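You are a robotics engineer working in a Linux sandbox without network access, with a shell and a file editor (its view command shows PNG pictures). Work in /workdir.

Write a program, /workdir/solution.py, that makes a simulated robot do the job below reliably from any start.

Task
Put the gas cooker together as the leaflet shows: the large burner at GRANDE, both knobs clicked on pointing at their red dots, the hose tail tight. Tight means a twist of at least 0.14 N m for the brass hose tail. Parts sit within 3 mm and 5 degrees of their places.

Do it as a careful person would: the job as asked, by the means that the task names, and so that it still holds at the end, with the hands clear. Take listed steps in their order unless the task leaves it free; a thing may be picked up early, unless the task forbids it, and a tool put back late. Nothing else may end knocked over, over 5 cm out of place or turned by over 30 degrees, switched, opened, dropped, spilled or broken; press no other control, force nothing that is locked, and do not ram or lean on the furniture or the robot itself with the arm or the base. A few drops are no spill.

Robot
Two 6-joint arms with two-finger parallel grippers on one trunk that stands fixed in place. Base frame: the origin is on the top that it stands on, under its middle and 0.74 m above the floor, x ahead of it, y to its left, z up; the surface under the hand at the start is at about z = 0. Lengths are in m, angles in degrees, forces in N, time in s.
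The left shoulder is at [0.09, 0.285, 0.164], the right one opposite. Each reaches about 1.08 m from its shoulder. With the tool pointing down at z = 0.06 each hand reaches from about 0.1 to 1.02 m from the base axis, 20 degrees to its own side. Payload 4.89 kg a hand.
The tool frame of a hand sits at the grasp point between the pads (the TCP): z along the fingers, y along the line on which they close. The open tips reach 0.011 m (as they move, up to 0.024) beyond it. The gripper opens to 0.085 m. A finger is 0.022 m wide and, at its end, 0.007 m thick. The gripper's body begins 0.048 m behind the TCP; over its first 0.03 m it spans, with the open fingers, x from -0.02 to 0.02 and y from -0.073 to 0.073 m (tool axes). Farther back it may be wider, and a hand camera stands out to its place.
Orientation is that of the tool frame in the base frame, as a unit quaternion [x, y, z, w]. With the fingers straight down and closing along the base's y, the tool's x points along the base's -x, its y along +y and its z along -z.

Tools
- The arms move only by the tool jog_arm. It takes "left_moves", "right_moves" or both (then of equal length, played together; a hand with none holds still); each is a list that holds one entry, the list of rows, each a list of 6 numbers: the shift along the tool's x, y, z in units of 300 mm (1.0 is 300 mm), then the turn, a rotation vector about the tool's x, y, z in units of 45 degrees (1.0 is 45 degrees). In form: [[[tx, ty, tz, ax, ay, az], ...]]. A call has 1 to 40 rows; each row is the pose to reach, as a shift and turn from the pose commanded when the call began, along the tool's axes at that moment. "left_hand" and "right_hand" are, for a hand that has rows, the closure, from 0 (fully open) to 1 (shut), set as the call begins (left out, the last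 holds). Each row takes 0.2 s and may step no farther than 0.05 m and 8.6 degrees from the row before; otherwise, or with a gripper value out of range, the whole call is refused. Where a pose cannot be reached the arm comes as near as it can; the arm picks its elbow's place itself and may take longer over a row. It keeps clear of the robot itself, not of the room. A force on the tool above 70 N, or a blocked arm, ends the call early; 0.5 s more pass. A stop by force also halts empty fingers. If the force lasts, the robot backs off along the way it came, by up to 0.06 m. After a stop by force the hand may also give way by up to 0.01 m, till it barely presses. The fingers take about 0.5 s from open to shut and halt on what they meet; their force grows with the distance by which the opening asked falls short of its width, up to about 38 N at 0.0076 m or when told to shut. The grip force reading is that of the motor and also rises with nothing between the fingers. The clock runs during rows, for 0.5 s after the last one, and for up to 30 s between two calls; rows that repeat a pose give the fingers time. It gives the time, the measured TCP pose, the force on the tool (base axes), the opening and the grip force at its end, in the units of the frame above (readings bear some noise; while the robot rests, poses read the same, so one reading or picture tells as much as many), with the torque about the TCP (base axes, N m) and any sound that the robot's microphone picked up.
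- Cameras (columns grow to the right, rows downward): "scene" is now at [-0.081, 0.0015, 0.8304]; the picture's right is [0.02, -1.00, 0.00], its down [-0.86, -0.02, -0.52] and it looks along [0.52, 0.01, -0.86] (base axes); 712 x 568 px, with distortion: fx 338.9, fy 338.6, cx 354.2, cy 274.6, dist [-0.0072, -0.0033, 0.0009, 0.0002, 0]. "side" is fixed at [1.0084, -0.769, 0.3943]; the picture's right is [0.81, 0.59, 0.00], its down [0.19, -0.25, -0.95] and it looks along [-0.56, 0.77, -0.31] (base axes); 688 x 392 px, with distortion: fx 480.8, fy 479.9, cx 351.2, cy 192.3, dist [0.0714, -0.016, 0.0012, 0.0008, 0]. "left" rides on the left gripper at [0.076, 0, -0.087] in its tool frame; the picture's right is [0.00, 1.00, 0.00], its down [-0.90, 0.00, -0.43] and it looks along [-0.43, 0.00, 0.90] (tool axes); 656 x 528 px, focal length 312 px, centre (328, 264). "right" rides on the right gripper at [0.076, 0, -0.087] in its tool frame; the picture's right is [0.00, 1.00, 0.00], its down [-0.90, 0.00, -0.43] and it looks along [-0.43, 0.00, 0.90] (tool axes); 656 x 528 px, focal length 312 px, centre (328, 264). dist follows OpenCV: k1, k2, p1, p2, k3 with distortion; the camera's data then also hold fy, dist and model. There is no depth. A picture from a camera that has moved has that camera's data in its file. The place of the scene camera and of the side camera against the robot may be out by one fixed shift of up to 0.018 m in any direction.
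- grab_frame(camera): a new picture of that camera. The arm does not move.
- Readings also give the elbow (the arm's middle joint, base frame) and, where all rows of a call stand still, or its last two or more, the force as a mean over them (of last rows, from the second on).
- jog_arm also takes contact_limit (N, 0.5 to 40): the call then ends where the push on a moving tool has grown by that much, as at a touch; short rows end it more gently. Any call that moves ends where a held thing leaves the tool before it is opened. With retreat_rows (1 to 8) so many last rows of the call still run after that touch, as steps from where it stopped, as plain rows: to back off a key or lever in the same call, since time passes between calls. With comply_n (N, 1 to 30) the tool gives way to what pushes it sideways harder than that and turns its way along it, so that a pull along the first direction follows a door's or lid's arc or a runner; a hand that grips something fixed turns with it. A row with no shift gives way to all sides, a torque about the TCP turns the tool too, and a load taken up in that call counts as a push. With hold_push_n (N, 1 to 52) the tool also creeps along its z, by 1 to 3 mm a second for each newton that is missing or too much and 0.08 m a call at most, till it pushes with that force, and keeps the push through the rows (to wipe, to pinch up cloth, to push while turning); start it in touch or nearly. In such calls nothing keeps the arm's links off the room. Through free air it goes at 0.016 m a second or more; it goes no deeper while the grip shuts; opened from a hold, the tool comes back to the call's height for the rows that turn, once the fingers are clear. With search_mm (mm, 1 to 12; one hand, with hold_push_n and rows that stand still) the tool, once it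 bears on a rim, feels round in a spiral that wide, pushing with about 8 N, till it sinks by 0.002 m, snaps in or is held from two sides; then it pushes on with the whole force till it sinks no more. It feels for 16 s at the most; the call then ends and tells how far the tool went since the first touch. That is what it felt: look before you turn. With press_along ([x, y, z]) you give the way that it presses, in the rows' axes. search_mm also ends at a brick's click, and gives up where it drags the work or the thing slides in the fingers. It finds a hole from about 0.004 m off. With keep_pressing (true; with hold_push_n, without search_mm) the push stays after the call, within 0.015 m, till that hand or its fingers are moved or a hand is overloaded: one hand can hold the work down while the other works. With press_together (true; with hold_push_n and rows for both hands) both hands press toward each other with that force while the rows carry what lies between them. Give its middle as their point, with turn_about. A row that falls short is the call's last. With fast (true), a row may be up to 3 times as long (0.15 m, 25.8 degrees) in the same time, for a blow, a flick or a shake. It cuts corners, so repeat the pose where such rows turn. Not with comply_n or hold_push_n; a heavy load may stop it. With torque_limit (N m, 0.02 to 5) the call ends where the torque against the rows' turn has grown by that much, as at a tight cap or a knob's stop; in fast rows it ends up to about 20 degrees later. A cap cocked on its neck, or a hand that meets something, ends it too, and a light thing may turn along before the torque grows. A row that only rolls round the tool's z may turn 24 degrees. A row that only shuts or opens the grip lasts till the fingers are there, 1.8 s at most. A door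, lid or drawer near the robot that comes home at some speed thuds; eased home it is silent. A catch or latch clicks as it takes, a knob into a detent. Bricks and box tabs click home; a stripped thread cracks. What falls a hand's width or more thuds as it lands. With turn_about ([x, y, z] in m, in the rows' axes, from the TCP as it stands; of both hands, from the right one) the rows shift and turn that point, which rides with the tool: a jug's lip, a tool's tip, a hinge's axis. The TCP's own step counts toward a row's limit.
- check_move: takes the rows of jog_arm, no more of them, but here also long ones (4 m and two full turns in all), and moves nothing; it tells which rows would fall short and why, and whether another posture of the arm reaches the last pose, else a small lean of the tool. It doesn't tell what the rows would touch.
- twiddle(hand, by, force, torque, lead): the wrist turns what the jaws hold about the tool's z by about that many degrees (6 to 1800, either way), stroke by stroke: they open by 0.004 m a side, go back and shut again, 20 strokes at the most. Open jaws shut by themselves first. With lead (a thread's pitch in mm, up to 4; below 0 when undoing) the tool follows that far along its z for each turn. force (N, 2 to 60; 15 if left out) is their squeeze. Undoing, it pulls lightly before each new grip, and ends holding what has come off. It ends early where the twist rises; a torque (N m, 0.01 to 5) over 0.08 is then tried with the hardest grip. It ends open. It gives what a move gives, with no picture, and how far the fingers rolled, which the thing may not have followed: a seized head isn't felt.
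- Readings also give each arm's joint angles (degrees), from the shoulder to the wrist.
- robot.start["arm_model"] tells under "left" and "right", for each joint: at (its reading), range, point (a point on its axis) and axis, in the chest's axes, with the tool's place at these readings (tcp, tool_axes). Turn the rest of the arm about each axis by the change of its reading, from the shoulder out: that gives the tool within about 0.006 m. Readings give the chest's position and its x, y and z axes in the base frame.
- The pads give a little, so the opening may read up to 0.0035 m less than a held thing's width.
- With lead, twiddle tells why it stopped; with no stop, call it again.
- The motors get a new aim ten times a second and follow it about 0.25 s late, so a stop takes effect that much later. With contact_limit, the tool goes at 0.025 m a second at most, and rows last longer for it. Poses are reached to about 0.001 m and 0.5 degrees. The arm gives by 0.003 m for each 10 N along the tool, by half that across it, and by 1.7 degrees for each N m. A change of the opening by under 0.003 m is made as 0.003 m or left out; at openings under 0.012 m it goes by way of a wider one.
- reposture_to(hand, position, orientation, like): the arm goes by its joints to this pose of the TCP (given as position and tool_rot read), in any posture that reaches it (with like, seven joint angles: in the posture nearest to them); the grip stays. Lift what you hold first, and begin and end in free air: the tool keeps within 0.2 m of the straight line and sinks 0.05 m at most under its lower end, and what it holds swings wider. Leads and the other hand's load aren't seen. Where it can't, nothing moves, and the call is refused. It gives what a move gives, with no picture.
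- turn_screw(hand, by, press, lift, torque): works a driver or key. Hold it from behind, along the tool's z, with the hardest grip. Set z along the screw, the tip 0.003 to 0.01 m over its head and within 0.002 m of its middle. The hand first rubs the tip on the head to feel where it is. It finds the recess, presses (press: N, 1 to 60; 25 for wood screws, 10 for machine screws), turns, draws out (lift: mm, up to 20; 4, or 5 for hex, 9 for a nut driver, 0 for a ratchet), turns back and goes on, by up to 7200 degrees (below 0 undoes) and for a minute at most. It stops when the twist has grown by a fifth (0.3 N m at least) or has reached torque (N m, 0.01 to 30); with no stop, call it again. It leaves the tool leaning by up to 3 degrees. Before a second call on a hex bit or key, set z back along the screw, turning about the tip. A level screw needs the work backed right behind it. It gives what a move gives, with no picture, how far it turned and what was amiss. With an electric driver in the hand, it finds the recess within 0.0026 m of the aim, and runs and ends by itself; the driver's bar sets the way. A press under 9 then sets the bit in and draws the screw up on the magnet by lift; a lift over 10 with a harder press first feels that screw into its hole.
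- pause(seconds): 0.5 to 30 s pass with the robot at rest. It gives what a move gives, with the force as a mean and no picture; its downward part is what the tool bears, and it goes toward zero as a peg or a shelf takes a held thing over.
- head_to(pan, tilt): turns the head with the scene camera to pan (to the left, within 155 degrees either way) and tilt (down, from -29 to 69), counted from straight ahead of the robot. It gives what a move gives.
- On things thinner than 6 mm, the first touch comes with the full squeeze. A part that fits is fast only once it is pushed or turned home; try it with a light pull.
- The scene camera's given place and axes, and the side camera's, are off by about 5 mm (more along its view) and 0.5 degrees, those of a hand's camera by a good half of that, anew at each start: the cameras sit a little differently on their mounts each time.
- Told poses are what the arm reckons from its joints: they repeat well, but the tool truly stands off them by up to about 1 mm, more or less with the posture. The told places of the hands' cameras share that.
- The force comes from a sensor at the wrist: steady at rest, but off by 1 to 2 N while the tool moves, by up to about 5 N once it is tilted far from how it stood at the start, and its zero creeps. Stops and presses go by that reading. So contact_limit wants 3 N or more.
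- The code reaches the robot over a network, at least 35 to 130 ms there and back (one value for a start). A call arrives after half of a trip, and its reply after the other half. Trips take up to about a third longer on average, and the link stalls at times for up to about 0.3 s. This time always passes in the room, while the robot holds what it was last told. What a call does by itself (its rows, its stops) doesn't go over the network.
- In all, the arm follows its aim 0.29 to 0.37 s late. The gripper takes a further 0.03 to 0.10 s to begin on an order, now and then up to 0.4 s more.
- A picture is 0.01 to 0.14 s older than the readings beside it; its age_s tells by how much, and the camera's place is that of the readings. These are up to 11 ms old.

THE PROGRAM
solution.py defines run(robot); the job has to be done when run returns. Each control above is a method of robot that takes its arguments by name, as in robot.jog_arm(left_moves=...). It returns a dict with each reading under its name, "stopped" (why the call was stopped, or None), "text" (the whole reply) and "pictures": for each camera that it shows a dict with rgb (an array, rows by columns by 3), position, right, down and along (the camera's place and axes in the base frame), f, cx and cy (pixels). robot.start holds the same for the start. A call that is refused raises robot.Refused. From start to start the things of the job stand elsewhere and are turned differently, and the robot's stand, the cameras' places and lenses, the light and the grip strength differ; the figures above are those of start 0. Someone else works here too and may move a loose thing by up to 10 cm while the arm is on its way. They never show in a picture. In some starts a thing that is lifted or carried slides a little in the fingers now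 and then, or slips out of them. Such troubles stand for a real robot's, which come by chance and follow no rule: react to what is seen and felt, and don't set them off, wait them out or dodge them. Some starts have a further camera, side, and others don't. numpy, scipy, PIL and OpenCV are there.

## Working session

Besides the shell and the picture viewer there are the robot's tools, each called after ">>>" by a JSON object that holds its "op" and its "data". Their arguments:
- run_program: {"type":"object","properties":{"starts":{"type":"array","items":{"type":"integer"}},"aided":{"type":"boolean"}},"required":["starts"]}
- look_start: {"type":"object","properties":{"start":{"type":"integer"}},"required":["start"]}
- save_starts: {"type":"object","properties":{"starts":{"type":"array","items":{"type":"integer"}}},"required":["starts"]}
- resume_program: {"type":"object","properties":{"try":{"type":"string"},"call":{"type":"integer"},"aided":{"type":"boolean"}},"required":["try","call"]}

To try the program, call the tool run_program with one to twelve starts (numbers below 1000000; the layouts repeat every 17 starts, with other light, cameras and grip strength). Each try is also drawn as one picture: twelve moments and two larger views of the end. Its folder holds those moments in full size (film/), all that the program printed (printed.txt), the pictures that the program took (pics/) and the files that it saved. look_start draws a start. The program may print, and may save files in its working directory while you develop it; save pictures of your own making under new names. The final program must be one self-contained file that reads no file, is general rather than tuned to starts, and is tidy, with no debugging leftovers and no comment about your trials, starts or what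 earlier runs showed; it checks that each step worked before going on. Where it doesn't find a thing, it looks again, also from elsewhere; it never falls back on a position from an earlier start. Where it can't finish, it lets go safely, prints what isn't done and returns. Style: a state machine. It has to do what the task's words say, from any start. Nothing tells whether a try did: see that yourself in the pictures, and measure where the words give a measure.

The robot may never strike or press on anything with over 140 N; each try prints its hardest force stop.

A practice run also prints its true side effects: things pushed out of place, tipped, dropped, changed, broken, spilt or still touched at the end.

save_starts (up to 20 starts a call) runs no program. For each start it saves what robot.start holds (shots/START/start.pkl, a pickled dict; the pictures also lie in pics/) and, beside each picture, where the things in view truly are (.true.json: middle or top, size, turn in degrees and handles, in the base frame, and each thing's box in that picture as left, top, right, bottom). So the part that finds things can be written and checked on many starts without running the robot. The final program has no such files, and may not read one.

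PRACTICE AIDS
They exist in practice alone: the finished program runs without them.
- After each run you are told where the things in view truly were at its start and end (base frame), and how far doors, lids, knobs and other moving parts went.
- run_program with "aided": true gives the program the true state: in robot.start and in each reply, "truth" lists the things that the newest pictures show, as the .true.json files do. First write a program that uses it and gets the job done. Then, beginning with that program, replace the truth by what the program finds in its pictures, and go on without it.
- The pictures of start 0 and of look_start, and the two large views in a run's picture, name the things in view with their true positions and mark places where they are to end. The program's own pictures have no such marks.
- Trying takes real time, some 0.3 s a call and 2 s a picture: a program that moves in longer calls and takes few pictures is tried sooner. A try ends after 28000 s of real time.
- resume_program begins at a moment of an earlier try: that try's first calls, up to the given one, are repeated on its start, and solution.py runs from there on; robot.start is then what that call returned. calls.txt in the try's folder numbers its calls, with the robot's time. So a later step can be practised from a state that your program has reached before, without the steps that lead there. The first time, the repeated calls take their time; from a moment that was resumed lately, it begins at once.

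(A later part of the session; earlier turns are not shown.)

```bash
cd /workdir && cat src/5_parts.py src/6_scene.py
```

```text
# ---------------------------------------------------------------- the parts and how they are taken

LEANS = (0, 8, -8, 15, -15, 22, -22, 30, -30)
ALL_ROUND = range(0, 360, 15)
BETWEEN_ARMS = [yaw for yaw in ALL_ROUND if yaw % 90 in (0, 15, 75)]  # of a pan support


@dataclass(eq=False)
class Grip:
    pose: np.ndarray  # of the tool, in the part's frame
    width: float
    opening: float
    cost: float
    typical: bool = False  # one of the few that stand for all in rough planning
    turning: bool = False  # only for laying the part down better


def grips(width, heights, azimuths=ALL_ROUND, offsets=((0, 0),), leans=LEANS):
    """Ways to take a part, the plainest first: the finger tips at a height, leaning about the closing line."""
    ways = []
    for height, azimuth, offset, lean, gap in itertools.product(heights, azimuths, offsets, leans, (16, 9)):
        pose = turn(z=azimuth) @ shift(*offset, height) @ DOWN @ turn(y=lean) @ shift(z=-tip_reach(width))
        cost = (lean / 10) ** 2 + 1.5 * abs(height - heights[0]) + 2 * (gap < 16)
        typical = (height, gap, azimuth % 45) == (heights[0], 16, 0) and abs(lean) in (0, 15)
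        ways.append(Grip(pose, width, width + gap, cost, typical))
    return sorted(ways, key=lambda way: way.cost)


def pinches(width, height, azimuths=ALL_ROUND, offsets=((0, 0),)):
    """Where a part can be pinched from whichever side: the width there, and a pose whose y is the closing line."""
    return [(width, turn(z=azimuth) @ shift(*offset, height) @ DOWN) for azimuth in azimuths for offset in offsets]


@dataclass(eq=False)
class Part(Thing):
    name: str = ""
    side: int = CHICO
    seat: np.ndarray = None  # its place, in the cooker's frame
    entry: float = 0.0  # how far above its place it can first touch
    grips: list = None
    pinches: list = None
    base: "Part" = None  # the part that it is set into, if that is not the cooker
    stage: np.ndarray = None  # a spot on the cooker where it is to be set down for the time being
    fitted: bool = False
    tumbled: bool = False  # it may lie in any attitude
    doubted: bool = False  # a passing look has missed it once, as happens in glare
    clue: np.ndarray = None  # where to look first, once it is lost
    attempts: int = 0
    failed_grips: list = field(default_factory=list)
    views: list = field(default_factory=list)  # the close pictures that show it as it lies now

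    @property
    def target(self):
        return self.seat if self.stage is None else self.stage

    def lose(self, clue, tumbled=False):
        self.pose, self.clue, self.views = None, clue, []
        self.fitted, self.tumbled = False, self.tumbled or tumbled


def leaflet_steps():
    """The parts in the order of the leaflet, a list for each of its steps."""
    dishes, heads, rings, caps, supports, knobs = [], [], [], [], [], []
    for side, size in ((GRANDE, "large"), (CHICO, "small")):
        r = BURNER_RADIUS[side]

        def part(name, shape, place, height, *details):
            return Part(shape, None, name.format(size), side, shift(*place[side], height), *details)

        def both_sides(radius):
            return (0, radius), (0, -radius)

        dishes.append(part("the {} burner's drip dish", DISH, SOCKET, 66, 8,
                           grips(4.3, (5.5, 7, 8.5), offsets=both_sides(49.9)),
                           pinches(4.3, 9, offsets=both_sides(49.9)) + pinches(32, 3, offsets=both_sides(35.8))))
        heads.append(part("the {} burner head", HEAD[side], SOCKET, 67, 7,
                          grips(2 * r, (11, 14)), pinches(2 * r, 17.5)))
        rings.append(part("the {} flame ring", RING[side], SOCKET, 84, 6,
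                          grips(2 * r, (7, 9)), pinches(2 * r, 10), heads[-1]))
        caps.append(part("the {} burner cap", CAP[side], SOCKET, 93, 6,
                         grips(2 * r + 2, (4.5, 6, 7.5, 9)), pinches(2 * r + 2, 9), rings[-1]))
        supports.append(part("the {} burner's pan support", SUPPORT, SOCKET, 66, 41,
                             grips(5, (44, 46.5), range(45, 360, 90), ((41, 0), (-41, 0))),
                             pinches(6.5, 3.5, BETWEEN_ARMS, both_sides(56.7))))
        knobs.append(part("the {} burner's knob", KNOB, SPINDLE, 68, 11.5,
                          grips(12, (12.3,), (90, -90), leans=(0, 8, -8)),
                          pinches(32, 3.5) + pinches(12, 16, (90, -90))))
    tail = Part(TAIL, None, "the hose tail", CHICO, shift(*INLET, 68), 10,
                grips(22.8, (3.5, 6), leans=(0,)), pinches(22.8, 7))
    return [dishes, heads[::-1], rings, caps[::-1], supports, knobs, [tail]]


def attitudes(shape, fineness=1):
    """The upright attitudes to try for a shape whose turn is unknown."""
    spacing = 360 if not shape.period else np.degrees(6 / shape.size) / fineness
    return [turn(z=yaw) for yaw in np.arange(0, shape.period or 1, spacing)]



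def tumbles(shape, tilts, coarseness=1):
    """Attitudes of a shape between two tilts, each with its middle over the origin and its lowest point at z = 0."""
    spacing, poses = coarseness * np.clip(np.degrees(11 / shape.size), 10, 15), []
    for tilt in np.arange(*tilts, spacing):
        for x, y, _ in dots(tilt, 0, int(360 * np.sin(np.radians(tilt)) / spacing) + 1):
            for attitude in attitudes(shape, 0.5 / coarseness):
                pose = turn(x, y) @ attitude @ shift(*-shape.middle)
                poses.append(shift(z=-carried(pose, shape.hull)[:, 2].min()) @ pose)
    return poses



# ---------------------------------------------------------------- what stands where

FLAT = (10, 10, 0.01, 0.01, 0.01, 3)  # the slack of a thing that stands on the table
CLOSE = (4, 2.5, 1.5)  # the spans for fitting a thing whose pose is nearly known
STAGES = ((0, 70), (0, -25), (140, -75), (-140, -75))  # free spots on the cooker's plate
PAD_MARGIN, BODY_MARGIN, ARM_MARGIN = 4.0, 10.0, 25.0
TABLE_END, TABLE_HALF_WIDTH = 700.0, 630.0
NUDGES = np.r_[dots(0, 0, 1), dots(4, 0, 6)]
LIKELY, CERTAIN = 0.2, 0.45  # degrees of belief, from three pictures


def crowding(gaps, margin):
    """A cost for the least of some gaps: 0 from the margin on, 16 at a touch."""
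    return 16 * max(0.0, 1 - np.min(gaps) / margin) ** 2


@dataclass(order=True)
class Find:
    """A pose that a tumbled part may have, with the pictures that speak for it."""
    belief: float = 0.0
    thing: Thing = field(default=None, compare=False)
    views: list = field(default=None, compare=False)


class Scene:
    """The things on the table, as far as they have been found."""

    def __init__(self):
        self.cooker, self.leaflet = Thing(COOKER), Thing(LEAFLET)
        self.trays = {side: Thing(TRAY) for side in (-1, 1)}
        self.parts = [part for parts in leaflet_steps() for part in parts]
        self.mistaken = []

    def known(self):
        things = [ROOM, self.cooker, self.leaflet, *self.trays.values(), *self.parts]
        return [thing for thing in things if thing.pose is not None]

    def besides(self, one):
        return [thing for thing in self.known() if thing is not one]

    def missing(self):
        return [part for part in self.parts if part.pose is None]

    def middle(self):
        """The y of the table's middle."""
        trays = [tray for tray in self.trays.values() if tray.pose is not None]
        return np.mean([thing.pose[1, 3] for thing in (trays if len(trays) == 2 else [self.cooker])])

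    def gaps(self, points, without=None, reach=15.0):
        """How far each point is from the nearest thing, where that is less than reach."""
        gaps = points[:, 2].copy()
        for thing in self.known():
            near = norm(points - thing.pose[:3, 3], axis=1) < thing.shape.size + reach
            if thing is not without and near.any():
                gaps[near] = np.minimum(gaps[near], thing.distance(points[near]))
        return gaps

    def places(self, middle, radius, spacing):
        """Where a loose part could stand near a point: on the table, in a tray or on the cooker."""
        places = grid((middle[0] - radius, middle[0] + radius), (middle[1] - radius, middle[1] + radius), [3], spacing)
        places = places[norm(places[:, :2] - middle[:2], axis=1) <= radius]
        bounds = np.maximum((TABLE_END, TABLE_HALF_WIDTH - 25), np.abs(middle[:2] - (0, self.middle())))
        places = places[(np.abs(places[:, :2] - (0, self.middle())) < bounds).all(1)]
        on_plate = (np.abs(carried(inv(self.cooker.pose), places)[:, :2]) < (180, 110)).all(1)
        places[on_plate, 2] = PLATE_TOP + 1
        return places

    def seat_of(self, part):
        return self.cooker.pose @ part.target

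    def misfit(self, part):
        """How far a part is off its place: sideways, in height, in tilt and in turn."""
        off = inv(self.cooker.pose @ part.target) @ part.pose
        twist = wrapped(yaw_of(off), part.shape.period) if part.shape.period else 0.0
        return np.array([norm(off[:2, 3]), off[2, 3], tilt_of(off), twist])

    def free_stage(self, part):
        """The nearest spot on the cooker's plate with room for a part."""
        def awkwardness(stage):
            spot = self.cooker.pose @ stage
            rooms = [apart(spot, other.pose) - other.shape.size for other in self.parts
                     if other is not part and other.pose is not None]
            return max(0, 70 - min(rooms)) + abs(spot[1, 3]) / 30 + abs(spot[0, 3] - 480) / 30

        return min((shift(*spot, PLATE_TOP) for spot in STAGES), key=awkwardness)

    def free_spots(self, part):
        """Level spots with room for a part to be laid down and to topple, the nearest and roomiest first."""
        radius, middle = part.shape.size + 15, self.middle()
        trays = [tray for tray in self.trays.values() if tray.pose is not None]
        spots = self.places(np.array([460.0, middle]), TABLE_HALF_WIDTH, 20)
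        margins = np.c_[spots[:, 0] - 110, TABLE_END - spots[:, 0], TABLE_HALF_WIDTH - np.abs(spots[:, 1] - middle)]
        spots = spots[margins.min(1) > radius + 35]
        around = spots[:, None] + np.r_[dots(70, 25, 12), dots(120, 35, 16)]
        cramped = (self.gaps(around.reshape(-1, 3), part) < 15).reshape(len(spots), -1).mean(1)
        in_tray = sum(tray.distance(spots) < 0 for tray in trays)
        costs = norm(spots - part.middle, axis=1) + 600 * cramped + 400 * in_tray
        room, free = grid((-radius, radius), (-radius, radius), [8], 6), []
        for spot in spots[costs.argsort()]:
            if len(free) < 8 and all(norm(spot - other) > 80 for other in free):
                gaps = self.gaps(spot + room[norm(room, axis=1) < radius], part)
                free += [spot + (0, 0, 8 - gaps.min())] if 4 < gaps.min() and np.ptp(gaps) < 2 else []
        return free

    def in_the_way(self, slide):
        """The things that the leaflet would meet if it slid so far along y."""
        rim = carried(self.leaflet.pose, np.vstack([frame((-193, 0), (-210, 210), z, 8)[:, :3] for z in (2, 9)]))
        swept = np.vstack([rim + (0, y, 0) for y in np.linspace(0, slide, int(abs(slide) / 10) + 2)])
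        margins = {thing: min(thing.distance(rim).min() - 1, 22 if isinstance(thing, Part) else 4)
                   for thing in self.besides(self.leaflet)}
        return [thing for thing, margin in margins.items() if thing.distance(swept).min() < margin]

    # -- finding things in pictures

    def find_cooker(self, view):
        if view.camera.white is None:
            plate = view.pixels(carried(inv(view.pose), grid((400, 600), (-200, 200), [PLATE_TOP], 8)))
            colours = sampled(view.image, plate[None])[0]
            view.camera.white = np.median(colours[colours[:, 2] >= np.percentile(colours[:, 2], 65)], axis=0)
        found = scan(COOKER, [view], grid((320, 700), (-320, 320), [0], 8), attitudes(COOKER, 0.4), 8)
        guesses = [Thing(COOKER, pose @ turn(z=flip)) for pose in found for flip in (0, 180)]
        score, best = best_fit(guesses, [view], FLAT, self.fitted(), (10, 6, 3))
        if score > 0.3:
            self.move_cooker(best.pose)
        return score > 0.3

    def fitted(self):
        return [part for part in self.parts if part.fitted]

    def move_cooker(self, pose):
        for part in self.fitted():
            part.pose = pose @ inv(self.cooker.pose) @ part.pose
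        self.cooker.pose = pose

    def follow_cooker(self, views):
        """Brings the cooker's pose up to date from close pictures. Tells whether it is still about there."""
        cooker, others = Thing(COOKER, self.cooker.pose), self.besides(self.cooker)
        if sum(len(view.edges_seen(cooker, others)) for view in views) < 1.5 * FEWEST_EDGES:
            return True
        refine(cooker, views, (1.5, 1.5, 0.01, 0.01, 0.01, 0.2), others, CLOSE)
        there = edge_fits(cooker, views, others).mean() > 0.26
        if there:
            self.move_cooker(cooker.pose)
        return there

    def sits(self, part, views, limits=(2.2, 2.2, 3.5, 3.5)):
        """Measures a part at its place. Tells whether it is there, within the limits of each misfit."""
        others = self.besides(part)
        seat = self.seat_of(part)
        guesses = [Thing(part.shape, pose) for pose in (part.pose, seat @ turn(z=yaw_of(inv(seat) @ part.pose)))]
        score, best = best_fit(guesses, views, (1.5, 1.5, 1.5, 3, 3, 3 if part.shape.period else 0.01), others, CLOSE)
        if score > 0.25:
            part.pose = best.pose
        leeway = (2, 0, 0, 0) if part.shape in (KNOB, TAIL) else 0
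        return score > 0.25 and (np.abs(self.misfit(part)) < np.add(limits, leeway)).all()

    def find_fixture(self, thing, view, places, turns, least_score):
        """Finds the leaflet or a tray; one that the picture doesn't show well is left as it was."""
        guesses = [Thing(thing.shape, pose) for pose in scan(thing.shape, [view], places, turns, 6)]
        score, best = best_fit(guesses, [view], (10, 10, 3, 0.3, 0.3, 3), [self.cooker], (8, 5, 3, 1.5))
        if score > least_score:
            thing.pose = shift(*best.pose[:2, 3]) @ turn(z=yaw_of(best.pose))
        return score > least_score

    def find_leaflet(self, view):
        turns = [turn(z=yaw) for yaw in range(-36, 37, 3)]
        return self.find_fixture(self.leaflet, view, grid((160, 420), (-220, 220), [0], 6), turns, 0.6)

    def find_tray(self, side, view):
        places = grid((330, 640), sorted((120 * side, 600 * side)), [0], 6)
        self.find_fixture(self.trays[side], view, places, attitudes(TRAY, 0.6), 0.4)

    def is_taken(self, thing, by_other_than=None):
        """Whether a sighting is really something else that is known to be there."""
        others = [(part.shape, part.middle) for part in self.besides(by_other_than) if isinstance(part, Part)]
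        others += [(shape, place) for shape, place in self.mistaken if shape is thing.shape]
        buried = self.cooker.distance(thing.middle[None])[0] < -1
        return buried or any(norm(thing.middle - place) < 0.6 * min(shape.size, thing.shape.size, 30) + 8
                             for shape, place in others)

    def sightings(self, shape, view, places, turns, spacing, count):
        """Likely poses of a shape in one picture, with their scores."""
        others = [thing for thing in self.known() if thing.shape is not shape]
        slack = (3, 3, 2, 3, 3, 8 if shape.period else 0.01)
        return [best_fit([Thing(shape, shift(*nudge) @ pose) for nudge in NUDGES], [view], slack, others, (3, 1.5))
                for pose in scan(shape, [view], places, turns, spacing, count)]

    def taker_of(self, thing):
        """The missing part that a sighting could be, if any; an empty socket looks much like one."""
        points = carried(shift(z=3) @ thing.pose, thing.shape.hull)
        in_socket = ((self.cooker.distance(points) < -1.5) & (points[:, 2] > PLATE_TOP)).any()
        takers = [part for part in self.missing() if part.shape is thing.shape]
        return takers[0] if takers and not (in_socket or self.is_taken(thing)) else None

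    def find_missing(self, view, middle, radius, least_score):
        """Notes the missing parts that a picture shows clearly. Gives the doubtful sightings, the best first."""
        places, doubts = self.places(middle, radius, 3), []
        sightings = [sighting for shape in {part.shape for part in self.missing()}
                     for sighting in self.sightings(shape, view, places, attitudes(shape), 3, 4)]
        for score, thing in sorted(sightings, key=lambda sighting: -sighting[0]):
            part = self.taker_of(thing)
            if part and score > least_score:
                part.pose = thing.pose
            elif part and score > 0.6 * least_score:
                doubts.append(thing)
        return doubts

    def sort_pairs(self):
        """Gives each burner the dish, support and knob that were laid out with its head."""
        large = [thing.pose for thing in self.known() if thing.shape in (HEAD[GRANDE], RING[GRANDE])]
        for shape in {DISH, SUPPORT, KNOB} - {part.shape for part in self.missing()}:
            pair = sorted((part for part in self.parts if part.shape is shape), key=lambda part: part.side)
            poses = sorted((part.pose for part in pair), key=lambda pose: sum(apart(pose, other) for other in large))
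            for part, pose in zip(pair, poses):
                part.pose = pose

    def sight(self, part, view):
        """Finds a part in a close picture: where it was, else round about. Tells whether it is there."""
        part.views.append(view)
        if part.tumbled:
            part.pose = self.likeliest(part, [part], part.views[-5:]).pose
            return self.belief(part, [view], part) > LIKELY / 4
        x, y, z = part.pose[:3, 3]
        near = grid((x - 9, x + 9), (y - 9, y + 9), [z], 1), [shift(-x, -y, -z) @ part.pose], 1, 1
        wide = self.places(np.array([x, y]), 140, 2), attitudes(part.shape, 1.5), 2, 3
        for search in (near, wide):
            for score, thing in sorted(self.sightings(part.shape, view, *search), key=lambda sighting: -sighting[0]):
                if score > 0.4 and (search is near or not self.is_taken(thing, part)):
                    part.pose = thing.pose
                    return True
        return False

    def belief(self, thing, views, without):
        """The evidence for a pose, made less where the thing would reach into others."""
        sunk = min(self.gaps(carried(thing.pose, thing.shape.hull), without).min() + 2, 0)
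        return evidence(thing, views, self.besides(without)) / (1 + (sunk / 4) ** 2)

    def likeliest(self, part, guesses, views):
        """Fits guesses at a part's pose closely, and each of them upside down. Gives the best one."""
        others = self.besides(part)
        x, y, z = part.shape.hull.T
        flip = shift(z=2 * np.average(z, weights=(x * x + y * y) ** 2)) @ turn(y=180)
        fits = [polish(Thing(part.shape, guess.pose @ way), views, others)[1]
                for guess in guesses for way in (np.eye(4), flip)]
        return max(fits, key=lambda fit: self.belief(fit, views, part), default=None)

    def find_tumbled(self, part, views, middle, radius):
        """The best find of a missing part near a point, in any attitude and maybe on top of others."""
        shape = part.shape
        places = self.places(middle, radius, np.clip(shape.size / 8, 4, 7))
        any_way = tumbles(shape, (0, 181), 2 if shape.period else 1)
        rough = [Thing(shape, pose) for pose in scan(shape, views, np.r_[places, places + (0, 0, 16)], any_way, 5, 7)]
        rough = [guess for guess in rough if not self.is_taken(guess)][:5]
        near = [self.places(guess.middle, 8 + shape.size / 6, np.clip(shape.size / 12, 2, 5)) + (0, 0, z)
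                for guess in rough for z in (0, 8, 16)]
        guesses = rough + [Thing(shape, pose) for tilt in range(0, 180, 30) if rough
                           for pose in scan(shape, views, np.vstack(near), tumbles(shape, (tilt, tilt + 31)), 4, 3)]
        for guess in guesses:
            refine(guess, views, (5, 5, 5, 10, 10, 15 if shape.period else 0.01), self.known(), (8, 5, 3, 1.5))
        guesses = [guess for guess in guesses if not self.is_taken(guess)]
        guesses.sort(key=lambda guess: -self.belief(guess, views, part))
        best = self.likeliest(part, guesses[:3], views)
        return Find(self.belief(best, views, part), best, views) if best and not self.is_taken(best) else Find()

    def measure(self, part):
        """Fits a part, tilt and all, to its close pictures. Tells whether they agree."""
        score, best = polish(part, part.views[-5:], self.besides(part))
        part.pose = best.pose
        return score > (0.2 if part.tumbled else 0.35)

    def review(self, view, but):
        """Forgets where loose parts lay that the picture should show and doesn't; each of them only once."""
        for part in self.parts:
            if part is but or part.fitted or part.doubted or part.pose is None or apart(part.pose, but.pose) > 170:
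                continue
            others = self.besides(part)
            if len(view.edges_seen(part, others)) > 0.3 * part.shape.sharp:
                score, _ = best_fit([Thing(part.shape, part.pose)], [view], (3, 3, 2, 3, 3, 5), others, (6, 3, 1.5))
                if score < 0.15:
                    part.doubted = True
                    part.lose(part.middle)
```

```bash
cd /workdir && cat src/7_motion.py
```

```text
# ---------------------------------------------------------------- moving among the things

CAMERA_IN_TOOL = np.array([76.0, 0.0, -87.0])
APPROACH_HEIGHT = 45.0
CRUISE_HEIGHTS = (110, 140, 170, 210, 260, 320, 400, 500)
BULGES = [np.zeros(6)] + [size * joint for size in (12, -12, 25, -25) for joint in np.eye(6)[:5]]
LEAFLET_OPENING = 34.0
GRIP_LIMIT = 50.0  # the highest cost at which a grip is still tried
JOINT_WEIGHTS = np.array([1.0, 1.0, 1.0, 2.0, 2.0, 1.0])


def above(tool, height):
    """A pose of the tool drawn upward by a height, along its pads."""
    up = np.array([0, 0, 1]) - tool[2, 1] * tool[:3, 1]
    return shift(*(height * up / max(norm(up), 0.1))) @ tool


def toppling(part, tilt):
    """The cost of letting a part go at a tilt; it is at its highest where the part won't fall upright."""
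    return min(12 * (max(tilt, 0) / (35 if part.shape is TAIL else 70)) ** 3, 22)


class Pilot:
    """Plans and makes the moves of one hand at a time, while the other one rests."""

    def __init__(self, link, scene):
        self.scene = scene
        self.hands = {name: Hand(link, name) for name in ("right", "left")}
        self.hand = self.hands["right"]
        self.load = None  # the part in the fingers
        self.hold = None  # its pose in the tool's frame

    def other(self, hand):
        return self.hands["left" if hand.name == "right" else "right"]

    def use(self, hand):
        """Sends the other hand to rest and goes on with this one."""
        self.hand = self.other(hand)
        if apart(self.hand.tool, self.hand.rest) > 20:
            self.travel(self.hand.rest, FULL_OPENING)
        self.hand = hand

    def risk(self, tool, opening, without=None, spare=5.0):
        """The cost of a pose of the tool for coming near to things; endless where it can't be reached."""
        posture = self.hand.posture(tool, spare)
        if posture is None:
            return np.inf
        pads, rest = (carried(tool, skin) for skin in gripper_skin(round(opening)))
        arm, gaps = self.hand.body(posture), self.scene.gaps(np.r_[pads, rest], without)
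        return (crowding(gaps[:len(pads)], PAD_MARGIN) + crowding(gaps[len(pads):], BODY_MARGIN)
                + crowding(self.scene.gaps(arm[:, :3], without, reach=80) - arm[:, 3], BODY_MARGIN)
                + self.own_risk(arm, np.r_[pads[::4], rest])
                + sum(100 for barred in self.hand.barred if norm(posture - barred) < 12))

    def own_risk(self, arm, gripper):
        """The cost of an arm's coming near to the other one, and of its gripper's coming near to itself."""
        other, gripper = self.other(self.hand), np.pad(gripper, ((0, 0), (0, 1)))
        shoulder = np.r_[self.hand.column, arm[:ELBOW_BALL]]
        return (crowding(clearance(arm, idle_body(other, tuple(other.tool.ravel()))), ARM_MARGIN)
                + crowding(clearance(np.r_[gripper, arm[TOOL_BALL:]], shoulder) - 27, 10)
                + crowding(clearance(gripper, arm[ELBOW_BALL:WRIST_BALL]) - 12, 8))

    def effort(self, tool):
        """How far the joints are from a pose of the tool, in degrees."""
        here, there = self.hand.posture(self.hand.tool, spare=-5), self.hand.posture(tool)
        return np.inf if there is None else norm((there - here) * JOINT_WEIGHTS)

    def raised(self, pose, height):
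        """The pose lifted to a height, and drawn in toward the shoulder as far as the arm's reach requires."""
        if height <= pose[2, 3]:
            return pose
        inward = (self.hand.shoulder - pose[:3, 3])[:2]
        poses = (shift(*(share * inward), height - pose[2, 3]) @ pose for share in np.arange(0, 0.3, 0.02))
        return next((high for high in poses if self.hand.posture(high, spare=0) is not None), pose)

    def route(self, start, goal, height, bulge):
        """The poses of the three legs of a way: straight up to a height, across by the joints, straight down."""
        top, over = self.raised(start, height), self.raised(goal, height)
        first, last = self.hand.posture(top, spare=-5), self.hand.posture(over, spare=0)
        if first is None or last is None:
            raise NoWay("a pose is out of reach")
        share = np.linspace(0, 1, int((norm(last - first) + 3 * norm(bulge)) / 0.6) + 2)[1:, None]
        across = first + share * (last - first) + np.sin(np.pi * share) * bulge
        return line(start, top), [self.hand.tool_at(posture) for posture in across], line(over, goal)

    def passing_risk(self, tool, opening):
        """The cost of passing through a pose of the tool, with what it holds."""
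        risk = self.risk(tool, opening, self.load, spare=-5)
        if self.load:
            load = carried(tool @ self.hold, self.load.shape.hull)
            risk += crowding(self.scene.gaps(load, self.load), BODY_MARGIN + 4)
        return risk + crowding(self.scene.gaps(carried(tool, np.array([[0, 0, 20.0]])), self.load), 15) / 2

    def find_way(self, start, goal, opening):
        """The legs of a free way from pose to pose, as low and as little bowed as will do; None if there is none."""
        at_ends = max(min(self.passing_risk(start, opening), 1000), min(self.passing_risk(goal, opening), 30))

        def risk(way, bound):
            up, across, down = self.route(start, goal, *way)
            worst = 0
            for pose in across[::-3] + up[3::3] + down[:-3:3]:
                if worst < bound:
                    worst = max(worst, self.passing_risk(pose, opening) - at_ends / 2)
            return worst

        heights = [0] + [height for height in CRUISE_HEIGHTS if height > min(start[2, 3], goal[2, 3])]
        ways = [(height / 200 + norm(bulge) / 8, (height, bulge)) for height in heights for bulge in BULGES]
        _, way = cheapest(ways, risk, at_ends / 2 + 16)
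        return way and self.route(start, goal, *way)

    def travel(self, goal, opening=None):
        """Goes to a pose by a free way, if need be by way of the pose of rest."""
        hand, widest = self.hand, max(self.hand.opening, opening or 0)
        for stops in ([goal], [hand.rest, goal]) * 2:
            ways = [self.find_way(start, end, widest) for start, end in itertools.pairwise([hand.tool, *stops])]
            if all(ways) and all(self.take_way(*way, opening) for way in ways):
                hand.settle(goal, tolerance=2.5)
                return
        raise NoWay("there is no free way to a pose")

    def take_way(self, up, across, down, opening):
        """Follows the legs of a way. Where the arm falls short, it comes back and tells so."""
        hand, path = self.hand, [self.hand.tool, *up, *across, *down]
        try:
            hand.follow(up)
            hand.follow(across, opening)
            hand.follow(down, stride=20)
        except NoWay:
            reached = np.argmin([norm(step_between(hand.tool, pose)) for pose in path])
            hand.barred.append(hand.posture(path[reached], spare=-5))
            hand.follow(path[:max(reached, 1)][::-1], stride=20)
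            return False
        return True

    def look_at(self, point, distance, slant=0.0, yaws=range(0, 360, 30)):
        """Takes a picture of a point, as nearly from a distance and at a slant to the vertical as the things allow."""
        def risk(tool, _):
            hidden = self.scene.gaps(np.linspace(carried(tool, CAMERA_IN_TOOL), point, 30)[:22]).min() < 5
            return 10 * hidden + 2.5 * self.risk(shift(z=-12) @ tool, FULL_OPENING, self.load)

        options = []
        for yaw, tilt, farther in itertools.product(yaws, (-14, -2, 11, 24, 37), (0, 50, 120)):
            attitude = turn(z=yaw) @ DOWN @ turn(y=tilt)
            sight = carried(turn(y=-11), np.array([0, 0, distance + farther]))
            tool = shift(*(point - carried(attitude, CAMERA_IN_TOOL + sight))) @ attitude
            options.append((((11 - tilt - slant) / 12) ** 2 + farther / 8 + self.effort(tool) / 100, tool))
        _, tool = cheapest(options, risk, 40)
        if tool is None:
            raise NoWay("there is no pose to look from")
        self.travel(tool, None if self.load else FULL_OPENING)
        return self.hand.look()

    def choose_setting(self, part, hold, opening):
        """The cost and the pose of the tool for setting a part, held so, into its place."""
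        seat = self.scene.seat_of(part)
        goals = [seat @ turn(z=yaw) @ inv(hold) for yaw in range(0, 360, part.shape.period or 30)]

        def risk(goal, _):
            over = shift(z=part.entry + APPROACH_HEIGHT) @ goal
            cramped = self.hand.posture(goal, spare=100 if part.shape is TAIL else 15) is None
            return self.risk(goal, opening, part) + self.risk(over, opening, part) + 3 * cramped

        return cheapest([(self.effort(goal) / 150, goal) for goal in goals], risk)

    def taking_risk(self, part, grip, haste, bound):
        """The cost of coming down on a part with a grip and closing on it."""
        tool = part.pose @ grip.pose
        failures = sum(norm(step_between(failed, tool)) < 25 for failed in part.failed_grips)
        cost = self.effort(tool) * haste + 12 * failures
        for share, opening, without in ((0, grip.opening, None), (0, grip.width, part),
                                        (1 / 3, grip.opening, None), (1, grip.opening, None)):
            if cost < bound:
                cost += self.risk(above(tool, share * APPROACH_HEIGHT), opening, without) * (0.5 if share else 1)
        return cost

    def choose_grip(self, part, haste):
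        """The grip, if any, that keeps best clear of things both where the part lies and where it goes."""
        def risk(grip, bound):
            cost = self.taking_risk(part, grip, haste, bound)
            return cost + (self.choose_setting(part, inv(grip.pose), grip.width + 9)[0] if cost < bound else 0)

        _, grip = cheapest([(grip.cost, grip) for grip in part.grips], risk, GRIP_LIMIT)
        return grip or self.choose_turning_grip(part, haste)

    def choose_turning_grip(self, part, haste):
        """A grip for a part that can't be taken as it is set: one with which it can be laid down better."""
        spots, releases, options = self.scene.free_spots(part), {}, []
        for (width, pinch), lean, aside, depth, gap in itertools.product(
                part.pinches, range(-180, 180, 15), (0, 5, -5, 9, -9), (7, 3), (16, 9)):
            pose = pinch @ turn(y=lean) @ shift(aside, 0, depth - tip_reach(width))
            slant = tilt_of(part.pose @ pose @ DOWN)
            if slant < 78:
                cost = (slant / 30) ** 2 + abs(aside) / 3 + (depth < 7) + 2 * (gap < 16)
                options.append((cost + toppling(part, abs(lean) - 75),
                                (Grip(pose, width, width + gap, 0, turning=True), (lean, width, aside, depth))))

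        def risk(option, bound):
            grip, kind = option
            cost = self.taking_risk(part, grip, haste, bound)
            if cost >= bound:
                return cost
            if kind not in releases:
                release_cost, goal = self.choose_release(part, inv(grip.pose), grip.width + 10, spots)
                releases[kind] = np.inf if goal is None else release_cost - toppling(part, abs(kind[0]) - 75)
            return cost + releases[kind]

        _, option = cheapest(options, risk, GRIP_LIMIT + 10)
        return option and option[0]

    def choose_release(self, part, hold, opening, spots):
        """The cost and the pose of the tool for letting a part go on a free spot, as nearly upright as can be."""
        options = []
        for lean, yaw in itertools.product(range(-90, 91, 10), range(0, 360, 30)):
            attitude = turn(z=yaw) @ DOWN @ turn(y=lean)
            x, y, _ = carried(attitude @ hold, part.shape.middle)
            lowest = carried(attitude @ hold, part.shape.hull)[:, 2].min()
            cost = toppling(part, tilt_of(attitude @ hold)) + (lean / 60) ** 2
            options += [(cost + fall / 4 + rank / 4, shift(*(spot - (x, y, lowest - fall))) @ attitude)
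                        for (rank, spot), fall in itertools.product(enumerate(spots), (0, 6, 14))]
        return cheapest(options, lambda tool, _: self.effort(tool) / 100 + self.risk(tool, opening, part, spare=12), 40)

    def choose_leaflet_grip(self, slide):
        """The hand, and the pose of its tool, for taking the leaflet by its upper edge and sliding it along y."""
        def risk(option, _):
            self.hand, tool = option
            poses = [shift(y=y) @ tool @ shift(z=z) for y in (0, slide) for z in (0, -APPROACH_HEIGHT)]
            return sum(self.risk(pose, LEAFLET_OPENING, leaflet) for pose in poses)

        leaflet, working = self.scene.leaflet, self.hand
        options = []
        for hand, along, slant, half_turn in itertools.product(
                self.hands.values(), range(0, 191, 10), (0, 15, -15, 30), (0, 180)):
            edge = leaflet.pose @ BOARD @ shift(BOARD_LENGTH - 12, along * hand.side, 1.5)
            tool = edge @ turn(z=slant * hand.side) @ turn(y=-90) @ turn(z=90 + half_turn) @ shift(z=-12)
            options.append((along / 100 + abs(slant) / 10, (hand, tool)))
        _, option = cheapest(options, risk, 30)
        self.hand = working
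        if option is None:
            raise Trouble("there is no way to take the leaflet")
        return option


class Reach:
    """How an arm's upper links could stand when it holds a part at some pose."""

    def __init__(self, hand, part, pose):
        self.costs, bodies = [], []
        for grip in part.grips:
            posture = hand.posture(pose @ grip.pose) if grip.typical else None
            if posture is not None and hand.posture(shift(z=90) @ pose @ grip.pose) is not None:
                self.costs.append(grip.cost)
                bodies.append(hand.body(posture)[:ELBOW_BALL])
        self.balls = np.reshape(bodies, (-1, ELBOW_BALL, 4))

    def hindrance(self, leaflet):
        """A cost for how much the leaflet would be in the arm's way."""
        gaps = leaflet.distance(self.balls[..., :3]) - self.balls[..., 3]
        return min((cost + crowding(gap, BODY_MARGIN) for cost, gap in zip(self.costs, gaps)), default=1000)


class Errand:
    """The fetching of one part: which hand can do it with the leaflet at a given pose."""

    def __init__(self, pilot, part):
        seat = pilot.scene.cooker.pose @ part.seat
        self.reaches = {hand: (Reach(hand, part, levelled(part.pose)), Reach(hand, part, seat))
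                        for hand in pilot.hands.values()}
        self.middle = (part.pose[1, 3] + seat[1, 3]) / 2

    def best_way(self, leaflet):
        """The cost, the hand that takes the part, and whether it must pass it to the other one."""
        costs = {hand: [reach.hindrance(leaflet) for reach in reaches] for hand, reaches in self.reaches.items()}
        ways = []
        for taker, setter in itertools.product(costs, repeat=2):
            crossing, passes_on = max(0, -taker.side * self.middle / 45), taker is not setter
            ways.append((costs[taker][0] + costs[setter][1] + crossing + 8 * passes_on, taker, passes_on))
        return min(ways, key=lambda way: way[0])


@functools.lru_cache(maxsize=4)
def idle_body(hand, entries):
    """Balls that cover an arm with its gripper, from the entries of its tool's pose."""
    tool = np.reshape(entries, (4, 4))
    return np.r_[hand.body(hand.posture(tool, spare=-5)), [[*tool[:3, 3], 60]]]


def cheapest(options, further_cost, limit=np.inf):
    """The (cost, option) with the least cost under a limit, once further_cost(option, bound) is added to each."""
    best = limit, None
    for cost, option in sorted(options, key=lambda entry: entry[0]):
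        if cost >= best[0] - 0.3:
            break
        total = cost + further_cost(option, best[0] - cost)
        if total < best[0]:
            best = total, option
    return best
```

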